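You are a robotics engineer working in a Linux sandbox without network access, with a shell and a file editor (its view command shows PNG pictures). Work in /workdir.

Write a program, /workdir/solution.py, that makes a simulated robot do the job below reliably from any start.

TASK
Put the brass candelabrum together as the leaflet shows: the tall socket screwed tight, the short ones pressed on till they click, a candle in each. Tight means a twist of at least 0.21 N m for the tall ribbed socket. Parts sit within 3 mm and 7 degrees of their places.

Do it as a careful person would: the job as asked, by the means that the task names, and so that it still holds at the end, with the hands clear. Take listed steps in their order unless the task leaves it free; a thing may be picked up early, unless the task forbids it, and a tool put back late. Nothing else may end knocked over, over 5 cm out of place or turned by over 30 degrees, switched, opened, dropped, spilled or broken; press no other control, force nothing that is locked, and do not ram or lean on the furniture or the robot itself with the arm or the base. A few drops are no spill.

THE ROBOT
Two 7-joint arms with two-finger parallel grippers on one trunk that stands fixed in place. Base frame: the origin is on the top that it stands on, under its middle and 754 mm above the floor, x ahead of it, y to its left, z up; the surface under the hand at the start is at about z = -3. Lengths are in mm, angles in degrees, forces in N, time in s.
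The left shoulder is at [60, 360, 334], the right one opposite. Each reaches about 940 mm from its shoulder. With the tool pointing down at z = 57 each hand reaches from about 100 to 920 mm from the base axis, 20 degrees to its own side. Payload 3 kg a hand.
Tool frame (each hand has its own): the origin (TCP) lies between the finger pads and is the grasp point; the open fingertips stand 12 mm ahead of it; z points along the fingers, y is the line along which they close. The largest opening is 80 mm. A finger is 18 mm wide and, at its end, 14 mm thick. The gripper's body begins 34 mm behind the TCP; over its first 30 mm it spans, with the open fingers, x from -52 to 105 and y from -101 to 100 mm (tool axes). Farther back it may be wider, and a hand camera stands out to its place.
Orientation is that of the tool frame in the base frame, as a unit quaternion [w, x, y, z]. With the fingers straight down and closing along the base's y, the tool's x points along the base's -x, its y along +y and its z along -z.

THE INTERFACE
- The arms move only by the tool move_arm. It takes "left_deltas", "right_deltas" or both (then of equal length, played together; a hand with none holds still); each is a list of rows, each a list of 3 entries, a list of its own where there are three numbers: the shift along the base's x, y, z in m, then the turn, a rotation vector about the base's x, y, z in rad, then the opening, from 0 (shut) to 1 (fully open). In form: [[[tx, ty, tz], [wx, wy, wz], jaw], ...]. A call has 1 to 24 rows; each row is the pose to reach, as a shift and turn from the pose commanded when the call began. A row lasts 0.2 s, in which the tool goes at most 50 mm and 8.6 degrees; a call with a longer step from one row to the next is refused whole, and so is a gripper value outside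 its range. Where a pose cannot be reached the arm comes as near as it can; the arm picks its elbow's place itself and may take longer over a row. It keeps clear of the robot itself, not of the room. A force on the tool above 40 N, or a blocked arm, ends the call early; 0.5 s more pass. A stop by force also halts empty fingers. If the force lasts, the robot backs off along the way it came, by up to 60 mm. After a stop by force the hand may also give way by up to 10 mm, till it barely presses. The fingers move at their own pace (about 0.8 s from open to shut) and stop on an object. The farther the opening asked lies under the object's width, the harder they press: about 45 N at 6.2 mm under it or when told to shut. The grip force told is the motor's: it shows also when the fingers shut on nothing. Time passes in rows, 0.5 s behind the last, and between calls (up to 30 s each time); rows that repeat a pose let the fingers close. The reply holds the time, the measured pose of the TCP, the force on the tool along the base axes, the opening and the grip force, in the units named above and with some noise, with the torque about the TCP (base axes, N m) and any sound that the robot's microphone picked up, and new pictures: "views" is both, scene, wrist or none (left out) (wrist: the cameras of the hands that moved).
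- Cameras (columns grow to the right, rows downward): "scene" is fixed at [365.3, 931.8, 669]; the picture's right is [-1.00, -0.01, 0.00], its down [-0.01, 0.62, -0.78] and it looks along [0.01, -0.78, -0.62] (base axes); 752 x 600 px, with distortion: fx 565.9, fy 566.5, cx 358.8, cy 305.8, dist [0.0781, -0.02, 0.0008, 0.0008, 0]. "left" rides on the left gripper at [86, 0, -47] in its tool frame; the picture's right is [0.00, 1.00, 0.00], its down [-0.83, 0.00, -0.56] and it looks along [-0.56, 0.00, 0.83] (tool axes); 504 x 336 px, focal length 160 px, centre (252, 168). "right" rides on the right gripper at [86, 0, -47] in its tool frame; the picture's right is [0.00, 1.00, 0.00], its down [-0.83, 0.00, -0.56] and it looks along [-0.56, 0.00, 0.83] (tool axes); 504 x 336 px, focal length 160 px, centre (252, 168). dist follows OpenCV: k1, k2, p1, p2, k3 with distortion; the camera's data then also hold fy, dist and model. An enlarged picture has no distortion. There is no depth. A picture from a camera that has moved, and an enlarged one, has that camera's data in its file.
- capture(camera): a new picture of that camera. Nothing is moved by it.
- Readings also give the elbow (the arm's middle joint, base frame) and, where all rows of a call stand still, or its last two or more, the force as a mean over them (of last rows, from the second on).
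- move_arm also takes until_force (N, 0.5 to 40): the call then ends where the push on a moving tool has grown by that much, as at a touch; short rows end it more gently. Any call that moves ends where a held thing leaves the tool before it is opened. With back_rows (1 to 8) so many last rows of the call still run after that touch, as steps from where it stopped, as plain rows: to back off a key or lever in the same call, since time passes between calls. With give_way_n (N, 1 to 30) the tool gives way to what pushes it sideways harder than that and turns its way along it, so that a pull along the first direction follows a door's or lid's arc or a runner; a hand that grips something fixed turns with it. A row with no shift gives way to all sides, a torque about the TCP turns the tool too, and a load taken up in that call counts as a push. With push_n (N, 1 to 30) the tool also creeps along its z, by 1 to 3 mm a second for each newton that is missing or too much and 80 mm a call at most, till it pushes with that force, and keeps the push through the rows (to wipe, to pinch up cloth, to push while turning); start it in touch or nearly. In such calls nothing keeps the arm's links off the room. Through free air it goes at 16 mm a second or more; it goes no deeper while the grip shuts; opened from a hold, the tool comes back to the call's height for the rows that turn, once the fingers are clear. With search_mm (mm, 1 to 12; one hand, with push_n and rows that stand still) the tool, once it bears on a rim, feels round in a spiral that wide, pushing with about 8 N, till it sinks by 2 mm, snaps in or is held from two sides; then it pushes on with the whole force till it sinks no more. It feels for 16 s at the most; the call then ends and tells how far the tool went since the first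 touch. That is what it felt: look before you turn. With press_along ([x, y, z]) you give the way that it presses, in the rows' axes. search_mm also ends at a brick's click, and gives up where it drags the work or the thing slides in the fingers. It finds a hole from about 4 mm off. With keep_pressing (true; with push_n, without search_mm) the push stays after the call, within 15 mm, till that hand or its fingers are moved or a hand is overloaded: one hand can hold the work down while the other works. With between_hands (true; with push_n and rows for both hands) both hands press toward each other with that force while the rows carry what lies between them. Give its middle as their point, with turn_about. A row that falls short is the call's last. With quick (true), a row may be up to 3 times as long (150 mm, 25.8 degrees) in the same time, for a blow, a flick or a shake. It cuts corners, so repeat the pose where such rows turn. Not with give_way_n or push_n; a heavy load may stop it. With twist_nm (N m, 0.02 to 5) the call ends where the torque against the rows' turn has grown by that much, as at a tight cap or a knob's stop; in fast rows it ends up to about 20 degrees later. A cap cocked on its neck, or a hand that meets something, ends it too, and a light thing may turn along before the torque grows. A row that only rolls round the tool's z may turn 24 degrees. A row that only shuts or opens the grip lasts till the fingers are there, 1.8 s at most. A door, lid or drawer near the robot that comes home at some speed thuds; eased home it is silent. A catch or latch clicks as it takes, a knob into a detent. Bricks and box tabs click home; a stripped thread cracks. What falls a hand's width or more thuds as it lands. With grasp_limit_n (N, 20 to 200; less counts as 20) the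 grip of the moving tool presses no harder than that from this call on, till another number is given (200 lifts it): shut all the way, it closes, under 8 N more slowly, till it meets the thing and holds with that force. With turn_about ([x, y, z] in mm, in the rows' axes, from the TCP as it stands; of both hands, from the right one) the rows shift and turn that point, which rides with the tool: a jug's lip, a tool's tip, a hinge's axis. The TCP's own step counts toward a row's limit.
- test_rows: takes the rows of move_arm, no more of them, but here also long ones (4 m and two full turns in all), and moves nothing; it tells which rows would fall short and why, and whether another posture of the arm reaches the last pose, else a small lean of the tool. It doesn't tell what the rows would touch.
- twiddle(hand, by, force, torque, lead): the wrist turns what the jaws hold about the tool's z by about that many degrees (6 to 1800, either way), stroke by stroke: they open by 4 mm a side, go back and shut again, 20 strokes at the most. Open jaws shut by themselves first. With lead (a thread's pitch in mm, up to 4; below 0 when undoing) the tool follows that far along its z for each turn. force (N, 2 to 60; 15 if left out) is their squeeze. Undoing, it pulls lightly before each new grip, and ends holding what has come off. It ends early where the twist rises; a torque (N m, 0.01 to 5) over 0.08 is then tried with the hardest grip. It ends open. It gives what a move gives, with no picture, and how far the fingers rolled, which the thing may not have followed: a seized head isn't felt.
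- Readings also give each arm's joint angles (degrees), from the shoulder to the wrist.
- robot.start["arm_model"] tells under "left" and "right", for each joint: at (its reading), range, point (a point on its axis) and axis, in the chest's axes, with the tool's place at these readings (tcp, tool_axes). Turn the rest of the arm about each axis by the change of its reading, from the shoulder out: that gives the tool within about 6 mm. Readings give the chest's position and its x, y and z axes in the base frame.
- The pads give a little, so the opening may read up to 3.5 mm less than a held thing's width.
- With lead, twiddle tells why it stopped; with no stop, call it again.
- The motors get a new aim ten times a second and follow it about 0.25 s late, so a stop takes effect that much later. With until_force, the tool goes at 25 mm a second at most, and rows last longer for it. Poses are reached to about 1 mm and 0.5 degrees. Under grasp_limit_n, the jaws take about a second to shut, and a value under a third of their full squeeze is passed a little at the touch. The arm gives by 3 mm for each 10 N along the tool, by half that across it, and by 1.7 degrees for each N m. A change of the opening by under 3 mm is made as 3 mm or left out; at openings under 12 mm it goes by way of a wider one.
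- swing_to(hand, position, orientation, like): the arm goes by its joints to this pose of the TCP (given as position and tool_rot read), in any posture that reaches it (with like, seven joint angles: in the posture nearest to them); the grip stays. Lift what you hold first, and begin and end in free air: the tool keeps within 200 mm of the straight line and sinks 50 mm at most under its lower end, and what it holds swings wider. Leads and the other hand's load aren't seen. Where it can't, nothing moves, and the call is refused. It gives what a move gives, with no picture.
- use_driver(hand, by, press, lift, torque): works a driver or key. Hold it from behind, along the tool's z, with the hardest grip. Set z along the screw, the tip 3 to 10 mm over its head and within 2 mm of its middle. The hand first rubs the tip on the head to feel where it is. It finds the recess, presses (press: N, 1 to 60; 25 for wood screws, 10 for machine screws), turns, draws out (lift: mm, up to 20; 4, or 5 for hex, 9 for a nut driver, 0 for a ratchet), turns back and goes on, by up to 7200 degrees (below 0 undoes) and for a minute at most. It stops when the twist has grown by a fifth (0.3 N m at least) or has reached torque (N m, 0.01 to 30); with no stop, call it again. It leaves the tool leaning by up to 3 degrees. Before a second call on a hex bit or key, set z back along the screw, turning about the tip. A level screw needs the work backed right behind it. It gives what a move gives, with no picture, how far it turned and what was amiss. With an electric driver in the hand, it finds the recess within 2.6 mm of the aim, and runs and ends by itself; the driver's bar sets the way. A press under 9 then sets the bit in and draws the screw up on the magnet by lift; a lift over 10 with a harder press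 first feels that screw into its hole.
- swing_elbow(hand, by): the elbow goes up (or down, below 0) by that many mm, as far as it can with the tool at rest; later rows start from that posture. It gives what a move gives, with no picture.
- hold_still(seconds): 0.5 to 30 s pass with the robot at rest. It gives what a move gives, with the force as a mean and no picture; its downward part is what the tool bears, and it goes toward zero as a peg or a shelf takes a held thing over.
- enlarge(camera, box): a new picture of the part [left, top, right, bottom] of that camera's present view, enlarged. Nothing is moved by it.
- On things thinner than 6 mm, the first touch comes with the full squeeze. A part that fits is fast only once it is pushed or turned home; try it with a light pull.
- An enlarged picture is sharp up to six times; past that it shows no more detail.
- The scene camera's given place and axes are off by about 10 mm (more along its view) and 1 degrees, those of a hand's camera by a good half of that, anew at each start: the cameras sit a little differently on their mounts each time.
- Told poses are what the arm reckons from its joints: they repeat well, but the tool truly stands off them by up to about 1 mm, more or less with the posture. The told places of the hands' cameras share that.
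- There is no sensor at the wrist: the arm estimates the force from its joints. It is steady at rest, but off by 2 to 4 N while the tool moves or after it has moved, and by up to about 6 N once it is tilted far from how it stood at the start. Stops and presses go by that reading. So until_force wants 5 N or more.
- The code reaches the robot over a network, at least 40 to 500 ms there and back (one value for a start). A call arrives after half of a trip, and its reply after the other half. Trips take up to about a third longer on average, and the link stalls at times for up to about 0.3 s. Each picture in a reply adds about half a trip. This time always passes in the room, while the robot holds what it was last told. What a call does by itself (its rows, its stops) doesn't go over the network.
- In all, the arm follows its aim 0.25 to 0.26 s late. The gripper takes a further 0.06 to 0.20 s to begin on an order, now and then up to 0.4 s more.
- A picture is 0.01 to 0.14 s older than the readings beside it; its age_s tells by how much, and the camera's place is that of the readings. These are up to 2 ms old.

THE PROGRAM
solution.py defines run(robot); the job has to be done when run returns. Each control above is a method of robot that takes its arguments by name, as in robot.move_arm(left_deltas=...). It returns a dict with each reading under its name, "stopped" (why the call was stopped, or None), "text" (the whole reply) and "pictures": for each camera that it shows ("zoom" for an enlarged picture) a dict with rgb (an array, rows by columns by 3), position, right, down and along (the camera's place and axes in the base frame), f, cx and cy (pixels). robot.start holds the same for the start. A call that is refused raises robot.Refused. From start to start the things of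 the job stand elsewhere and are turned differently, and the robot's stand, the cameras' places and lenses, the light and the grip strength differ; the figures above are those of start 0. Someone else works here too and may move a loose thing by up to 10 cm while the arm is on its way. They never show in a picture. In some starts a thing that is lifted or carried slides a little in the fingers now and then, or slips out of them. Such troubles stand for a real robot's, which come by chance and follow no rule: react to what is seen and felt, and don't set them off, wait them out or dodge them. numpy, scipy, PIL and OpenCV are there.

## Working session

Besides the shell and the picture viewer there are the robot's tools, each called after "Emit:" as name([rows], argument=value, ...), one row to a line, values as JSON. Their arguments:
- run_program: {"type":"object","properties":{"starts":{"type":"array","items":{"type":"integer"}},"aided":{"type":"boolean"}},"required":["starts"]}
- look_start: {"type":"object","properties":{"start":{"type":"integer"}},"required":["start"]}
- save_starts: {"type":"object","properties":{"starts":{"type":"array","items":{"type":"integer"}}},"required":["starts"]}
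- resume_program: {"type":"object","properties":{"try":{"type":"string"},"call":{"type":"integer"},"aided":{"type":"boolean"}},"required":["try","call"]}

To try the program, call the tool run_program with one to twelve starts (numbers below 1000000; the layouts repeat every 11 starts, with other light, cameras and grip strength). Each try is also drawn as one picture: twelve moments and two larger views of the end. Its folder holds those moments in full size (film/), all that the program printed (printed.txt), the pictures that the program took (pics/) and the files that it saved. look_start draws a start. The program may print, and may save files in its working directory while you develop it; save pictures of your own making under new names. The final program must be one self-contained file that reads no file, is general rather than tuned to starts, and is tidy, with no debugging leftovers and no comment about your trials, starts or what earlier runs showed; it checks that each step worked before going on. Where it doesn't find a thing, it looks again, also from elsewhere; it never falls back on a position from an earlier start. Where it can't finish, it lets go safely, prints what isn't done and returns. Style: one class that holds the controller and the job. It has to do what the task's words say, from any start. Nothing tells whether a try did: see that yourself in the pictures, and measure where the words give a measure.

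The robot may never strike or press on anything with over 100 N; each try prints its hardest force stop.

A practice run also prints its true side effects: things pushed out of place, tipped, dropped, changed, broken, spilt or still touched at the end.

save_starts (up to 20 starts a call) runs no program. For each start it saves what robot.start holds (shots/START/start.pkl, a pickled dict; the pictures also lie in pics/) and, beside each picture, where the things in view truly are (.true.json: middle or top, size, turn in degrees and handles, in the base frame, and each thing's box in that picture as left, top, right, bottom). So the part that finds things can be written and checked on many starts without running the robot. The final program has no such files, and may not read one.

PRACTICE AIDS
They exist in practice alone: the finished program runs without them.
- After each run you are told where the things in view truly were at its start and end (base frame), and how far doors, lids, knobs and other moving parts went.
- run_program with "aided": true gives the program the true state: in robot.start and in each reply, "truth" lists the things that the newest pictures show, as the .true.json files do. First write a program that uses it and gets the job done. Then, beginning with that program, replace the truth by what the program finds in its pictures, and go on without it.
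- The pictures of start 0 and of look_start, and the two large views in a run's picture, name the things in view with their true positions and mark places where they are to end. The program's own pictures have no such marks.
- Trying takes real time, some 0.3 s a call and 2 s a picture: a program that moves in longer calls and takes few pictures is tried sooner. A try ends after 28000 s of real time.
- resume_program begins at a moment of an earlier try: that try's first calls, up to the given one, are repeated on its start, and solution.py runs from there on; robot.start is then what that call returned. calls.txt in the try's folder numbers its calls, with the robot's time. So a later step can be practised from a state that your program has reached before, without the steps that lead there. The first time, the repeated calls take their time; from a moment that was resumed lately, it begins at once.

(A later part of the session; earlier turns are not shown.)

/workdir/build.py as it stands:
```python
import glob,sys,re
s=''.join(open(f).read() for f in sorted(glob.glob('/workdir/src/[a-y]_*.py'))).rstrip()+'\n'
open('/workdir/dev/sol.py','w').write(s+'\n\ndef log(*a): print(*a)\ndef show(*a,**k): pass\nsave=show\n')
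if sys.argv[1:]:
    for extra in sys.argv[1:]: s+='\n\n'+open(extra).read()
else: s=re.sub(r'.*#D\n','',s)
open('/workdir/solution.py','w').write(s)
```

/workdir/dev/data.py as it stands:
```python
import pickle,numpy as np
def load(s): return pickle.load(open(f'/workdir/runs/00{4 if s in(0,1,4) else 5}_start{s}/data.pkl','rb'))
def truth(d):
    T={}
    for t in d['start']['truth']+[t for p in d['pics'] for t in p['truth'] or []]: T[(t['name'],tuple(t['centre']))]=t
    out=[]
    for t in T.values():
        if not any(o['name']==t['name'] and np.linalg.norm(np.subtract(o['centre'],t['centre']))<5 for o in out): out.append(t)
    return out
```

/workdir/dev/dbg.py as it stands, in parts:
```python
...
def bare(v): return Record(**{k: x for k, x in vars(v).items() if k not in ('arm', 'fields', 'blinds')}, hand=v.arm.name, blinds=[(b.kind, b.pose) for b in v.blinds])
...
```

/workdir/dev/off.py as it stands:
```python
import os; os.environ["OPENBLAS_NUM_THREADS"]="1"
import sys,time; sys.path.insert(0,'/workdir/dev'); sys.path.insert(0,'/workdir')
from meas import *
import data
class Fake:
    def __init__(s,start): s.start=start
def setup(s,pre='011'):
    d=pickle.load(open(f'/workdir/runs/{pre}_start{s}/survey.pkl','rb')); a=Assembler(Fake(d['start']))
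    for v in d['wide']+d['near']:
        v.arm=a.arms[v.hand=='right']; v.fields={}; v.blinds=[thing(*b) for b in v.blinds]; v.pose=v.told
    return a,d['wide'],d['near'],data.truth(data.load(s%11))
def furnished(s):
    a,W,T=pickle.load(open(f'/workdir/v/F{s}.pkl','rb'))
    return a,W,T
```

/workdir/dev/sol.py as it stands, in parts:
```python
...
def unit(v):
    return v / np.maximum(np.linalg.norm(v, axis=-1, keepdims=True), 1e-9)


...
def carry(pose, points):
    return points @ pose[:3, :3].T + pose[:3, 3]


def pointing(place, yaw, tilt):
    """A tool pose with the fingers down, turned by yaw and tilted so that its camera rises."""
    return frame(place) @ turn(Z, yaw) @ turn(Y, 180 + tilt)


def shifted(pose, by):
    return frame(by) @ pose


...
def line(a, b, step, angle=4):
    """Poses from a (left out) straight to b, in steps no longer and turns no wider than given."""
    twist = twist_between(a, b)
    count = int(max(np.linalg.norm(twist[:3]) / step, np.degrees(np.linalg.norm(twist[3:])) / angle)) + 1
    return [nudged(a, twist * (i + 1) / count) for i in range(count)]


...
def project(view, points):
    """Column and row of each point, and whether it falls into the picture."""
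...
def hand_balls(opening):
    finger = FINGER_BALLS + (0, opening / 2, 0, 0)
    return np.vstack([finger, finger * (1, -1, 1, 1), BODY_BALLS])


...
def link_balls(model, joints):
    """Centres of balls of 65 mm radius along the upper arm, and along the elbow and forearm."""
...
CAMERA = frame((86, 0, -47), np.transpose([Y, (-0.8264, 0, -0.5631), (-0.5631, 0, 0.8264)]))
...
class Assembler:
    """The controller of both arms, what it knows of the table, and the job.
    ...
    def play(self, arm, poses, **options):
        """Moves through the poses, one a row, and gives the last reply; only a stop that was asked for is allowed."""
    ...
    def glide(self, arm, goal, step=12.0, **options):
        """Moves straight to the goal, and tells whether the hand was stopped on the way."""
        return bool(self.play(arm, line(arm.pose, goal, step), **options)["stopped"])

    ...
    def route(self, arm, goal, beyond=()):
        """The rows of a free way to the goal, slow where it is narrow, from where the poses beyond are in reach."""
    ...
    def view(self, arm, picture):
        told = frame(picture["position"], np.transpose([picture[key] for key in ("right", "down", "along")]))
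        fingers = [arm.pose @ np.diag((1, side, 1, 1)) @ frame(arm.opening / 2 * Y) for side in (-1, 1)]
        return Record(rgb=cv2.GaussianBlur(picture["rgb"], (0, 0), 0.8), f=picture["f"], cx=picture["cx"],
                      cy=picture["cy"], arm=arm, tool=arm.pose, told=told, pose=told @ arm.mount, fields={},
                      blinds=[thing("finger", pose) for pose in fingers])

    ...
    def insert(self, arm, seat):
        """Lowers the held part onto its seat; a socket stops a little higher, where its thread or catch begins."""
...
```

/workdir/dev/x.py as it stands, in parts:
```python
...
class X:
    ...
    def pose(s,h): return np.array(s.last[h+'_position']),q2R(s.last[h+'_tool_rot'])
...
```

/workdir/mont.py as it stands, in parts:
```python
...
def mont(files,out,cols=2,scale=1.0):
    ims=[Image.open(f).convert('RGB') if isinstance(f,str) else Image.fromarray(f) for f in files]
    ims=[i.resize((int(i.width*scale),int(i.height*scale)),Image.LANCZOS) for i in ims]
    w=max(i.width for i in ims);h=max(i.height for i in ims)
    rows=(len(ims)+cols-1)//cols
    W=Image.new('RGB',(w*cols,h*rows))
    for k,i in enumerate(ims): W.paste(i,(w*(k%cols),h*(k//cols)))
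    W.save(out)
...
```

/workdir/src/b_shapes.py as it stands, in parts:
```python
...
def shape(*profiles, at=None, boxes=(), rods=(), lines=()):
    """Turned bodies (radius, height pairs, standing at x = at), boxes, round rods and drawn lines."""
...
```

View /workdir/v/a.png

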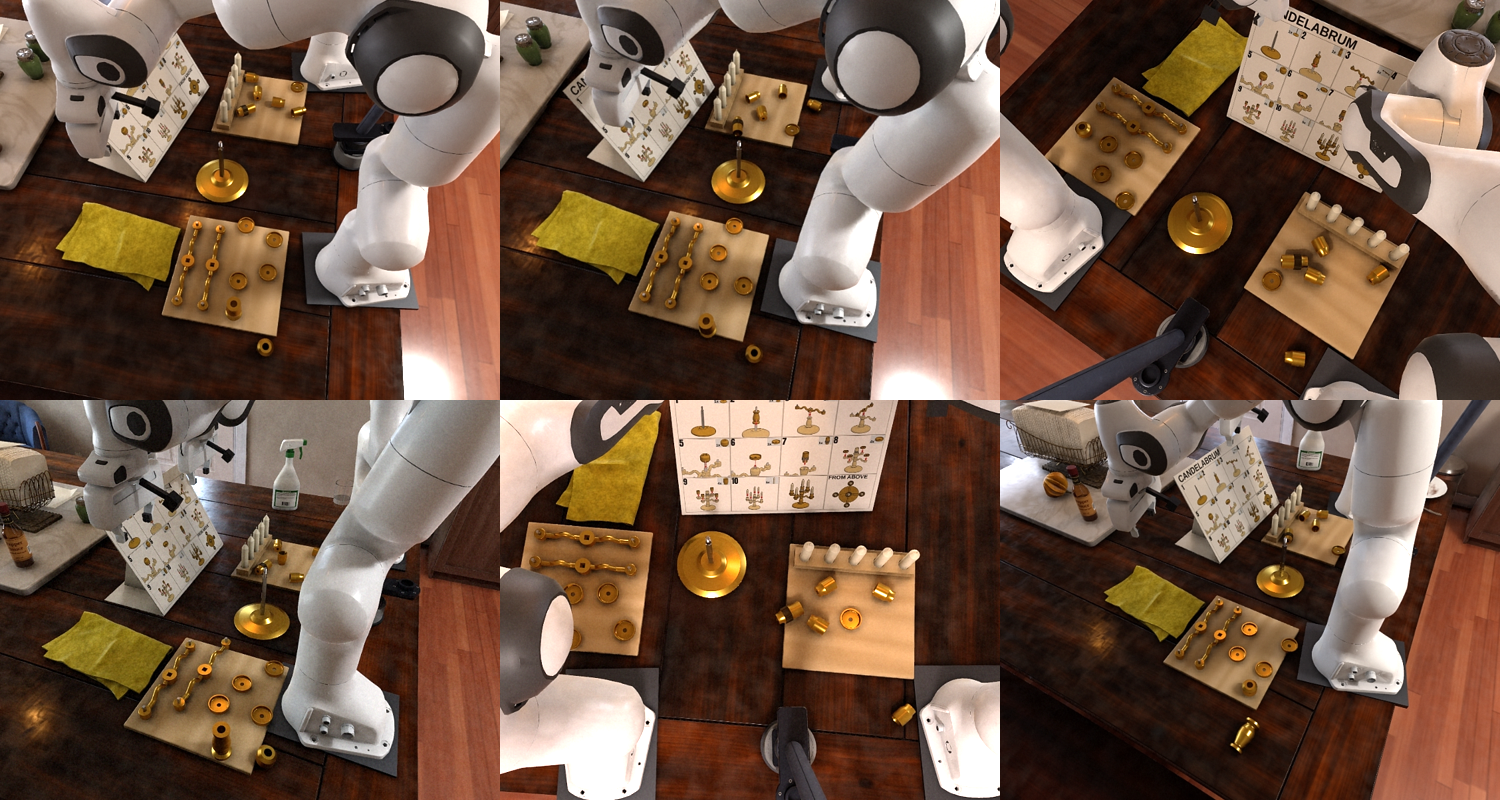

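```bash
cd /workdir; cat > dev/t_x.py <<'E'
def run(robot):
    a = Assembler(robot); out = []
    for arm in a.arms:
        arm.jaw = 80.; a.glide(arm, shifted(arm.pose, (400 - arm.pose[2, 3]) * Z), 40)
    for arm, eye in (a.arms, a.arms[::-1]):
        s = arm.side
        a.play(eye, a.route(eye, pointing((420, -330 * s, 420), 0, 0)))
        a.play(arm, a.route(arm, pointing((420, 200 * s, 380), 0, 0)))
        a.play(eye, a.route(eye, pointing((420, -200 * s, 420), 90 * s, -55)) or line(eye.pose, pointing((420, -200 * s, 420), 90 * s, -55), 20))
        for yaw in (0, -45, -90, -135):
            a.play(arm, a.route(arm, pointing((420, 200 * s, 380), yaw * s, 0)))
            for box in ([150, 80, 354, 216], [0, 0, 504, 336]):
                v = a.view(eye, robot.enlarge(camera=eye.name, box=box)['pictures']['zoom'])
                out.append((bare(v), arm.pose, arm.joints, arm.model))
    pickle.dump(out, open('hands.pkl', 'wb'))
E
python3 build.py dev/dbg.py dev/t_x.py; cd dev; python3 -c "
from sol import *
print((pointing((420,-200,420),90,-55)@CAMERA).round(2)); print((pointing((420,-200,420),90,55)@CAMERA).round(2))"
```

```text
[[-1.0000e+00  0.0000e+00  0.0000e+00  4.2000e+02]
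 [ 0.0000e+00  1.0000e-02  1.0000e+00 -2.8783e+02]
 [ 0.0000e+00  1.0000e+00 -1.0000e-02  3.7651e+02]
 [ 0.0000e+00  0.0000e+00  0.0000e+00  1.0000e+00]]
[[-1.0000e+00  0.0000e+00 -0.0000e+00  4.2000e+02]
 [ 0.0000e+00  9.4000e-01 -3.5000e-01 -2.1083e+02]
 [ 0.0000e+00 -3.5000e-01 -9.4000e-01  5.1741e+02]
 [ 0.0000e+00  0.0000e+00  0.0000e+00  1.0000e+00]]
```

```bash
cd /workdir; sed -i 's/-200 \* s, 420)/-200 * s, 590)/g' dev/t_x.py; python3 build.py dev/dbg.py dev/t_x.py
```

```text
(no output)
```

Emit:
run_program(starts=[8], aided=true)

```text
start 8: the program ran to its end; ended at 41 s after 46 calls; force stops 0; side effects: none; picture: runs/018_start8/film.png
truly, at the start (base frame, mm): candelabrum foot middle [263.0, 109.0, 86.0], turned -109.0 degrees; tall column middle [262.0, 530.0, 44.0], turned 55.0 degrees; brass ball middle [202.0, 529.0, 24.0], turned -2.0 degrees; curved arm middle [422.0, 411.0, 24.0], turned -96.0 degrees; curved arm middle [360.0, 417.0, 24.0], turned -96.0 degrees; drip pan middle [295.0, 449.0, 13.0], turned -96.0 degrees; short candle middle [371.0, -52.0, 59.0], turned -96.0 degrees; drip pan middle [288.0, 374.0, 13.0], turned -96.0 degrees; short candle middle [366.0, -104.0, 59.0], turned -96.0 degrees; drip pan middle [189.0, 433.0, 13.0], turned -10.0 degrees; short candle middle [360.0, -156.0, 59.0], turned -96.0 degrees; drip pan middle [226.0, 291.0, 12.0], turned -50.0 degrees; short candle middle [355.0, -207.0, 59.0], turned -96.0 degrees; short candle middle [350.0, -259.0, 59.0], turned -96.0 degrees; tall ribbed socket middle [253.0, -68.0, 25.0], turned 89.0 degrees; short socket middle [310.0, -72.0, 24.0], turned -148.0 degrees
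truly, at the end (base frame, mm): candelabrum foot middle [263.0, 109.0, 86.0], turned -109.0 degrees; tall column middle [262.0, 530.0, 44.0], turned 55.0 degrees; brass ball middle [202.0, 529.0, 24.0], turned -2.0 degrees; curved arm middle [422.0, 411.0, 24.0], turned -96.0 degrees; curved arm middle [360.0, 417.0, 24.0], turned -96.0 degrees; drip pan middle [295.0, 449.0, 13.0], turned -96.0 degrees; short candle middle [371.0, -52.0, 59.0], turned -96.0 degrees; drip pan middle [288.0, 374.0, 13.0], turned -96.0 degrees; short candle middle [366.0, -104.0, 59.0], turned -96.0 degrees; drip pan middle [189.0, 433.0, 13.0], turned -10.0 degrees; short candle middle [360.0, -156.0, 59.0], turned -96.0 degrees; drip pan middle [226.0, 291.0, 12.0], turned -50.0 degrees; short candle middle [355.0, -207.0, 59.0], turned -96.0 degrees; drip pan middle [73.0, -168.0, 3.0], turned 120.0 degrees; short candle middle [350.0, -259.0, 59.0], turned -96.0 degrees; tall ribbed socket middle [253.0, -68.0, 25.0], turned 89.0 degrees
```

```bash
cd /workdir/dev; cat > h1.py <<'E'
from off import *
O=pickle.load(open('/workdir/runs/018_start8/hands.pkl','rb')); ims=[]
for k in map(int,sys.argv[1:]):
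    v,T,J,m=O[k]; im=np.clip(v.rgb*1.3,0,255).astype(np.uint8); b=hand_balls(80); up,lo=link_balls(m,J[None])
    P=np.vstack([carry(T,b[:,:3]),lo[0],up[0]]); R=np.r_[b[:,3],[65]*(len(P)-len(b))]; M=np.zeros(im.shape[:2],np.uint8)
    S=unit(np.random.default_rng(0).normal(size=(400,3)))
    for p,r in zip(P,R):
        u,w,_=project(v,p+r*S); cv2.fillConvexPoly(M,cv2.convexHull(np.c_[u,w].round().astype(np.int32)),1)
    cv2.drawContours(im,cv2.findContours(M,cv2.RETR_LIST,cv2.CHAIN_APPROX_NONE)[0],-1,(0,255,0),1); ims.append(im[::-1,::-1][:,60:444])
mont.mont(ims,'/workdir/v/a.png',4)
E
python3 h1.py 0 2 4 6 8 10 12 14
```

```text
(no output)
```

View /workdir/v/a.png

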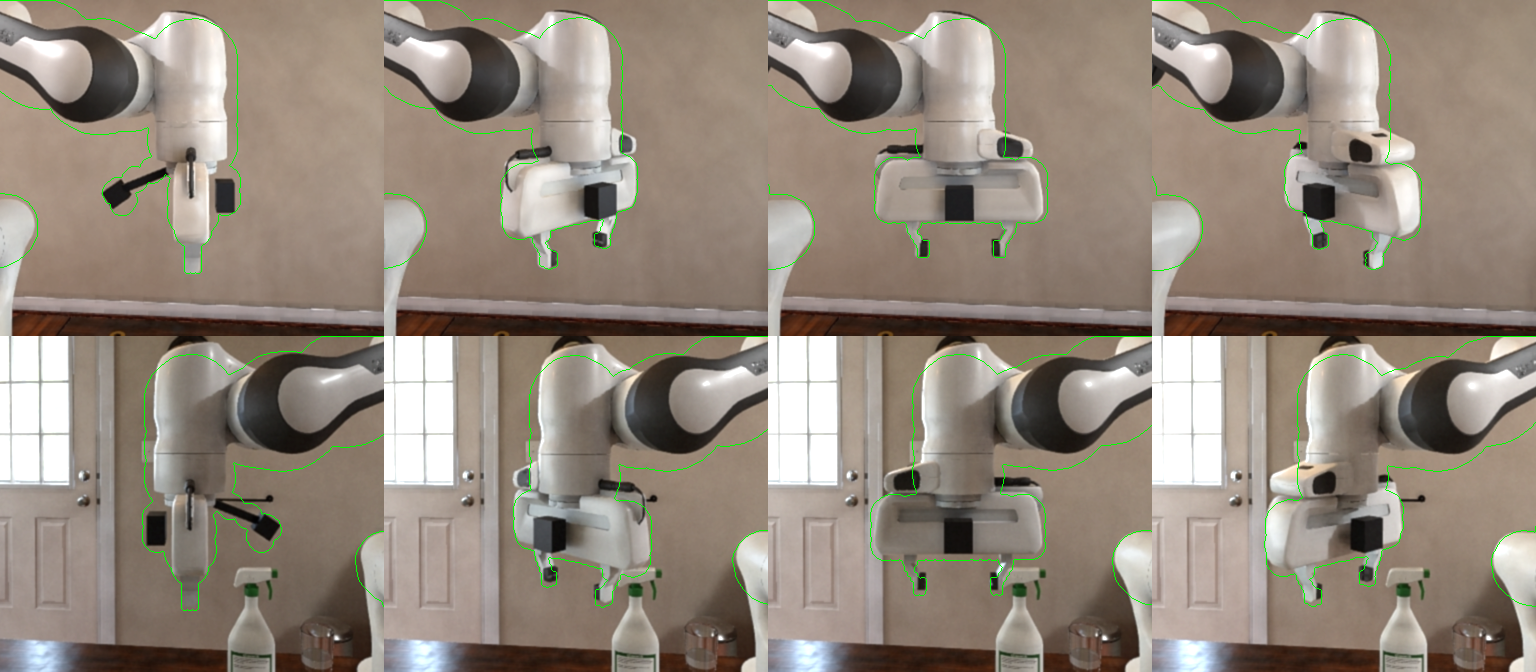

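```bash
cd /workdir; ls runs/017_start28/film; python3 - <<'E'
import sys,glob; sys.path.insert(0,'/workdir'); import mont, numpy as np
from PIL import Image
ims=[np.array(Image.open(f).resize((378,252))) for f in sorted(glob.glob('runs/017_start28/dbg/*square.jpg'))]
ims+=[np.array(Image.open(f).convert('RGB').resize((378,300))) for f in sorted(glob.glob('runs/017_start28/film/*'))[:9]]
mont.mont(ims,'v/a.png',4)
E
```

```text
00_0s.png
01_27s.png
02_45s.png
03_111s.png
04_136s.png
05_177s.png
06_210s.png
07_265s.png
08_313s.png
09_386s.png
10_457s.png
11_560s.png
```

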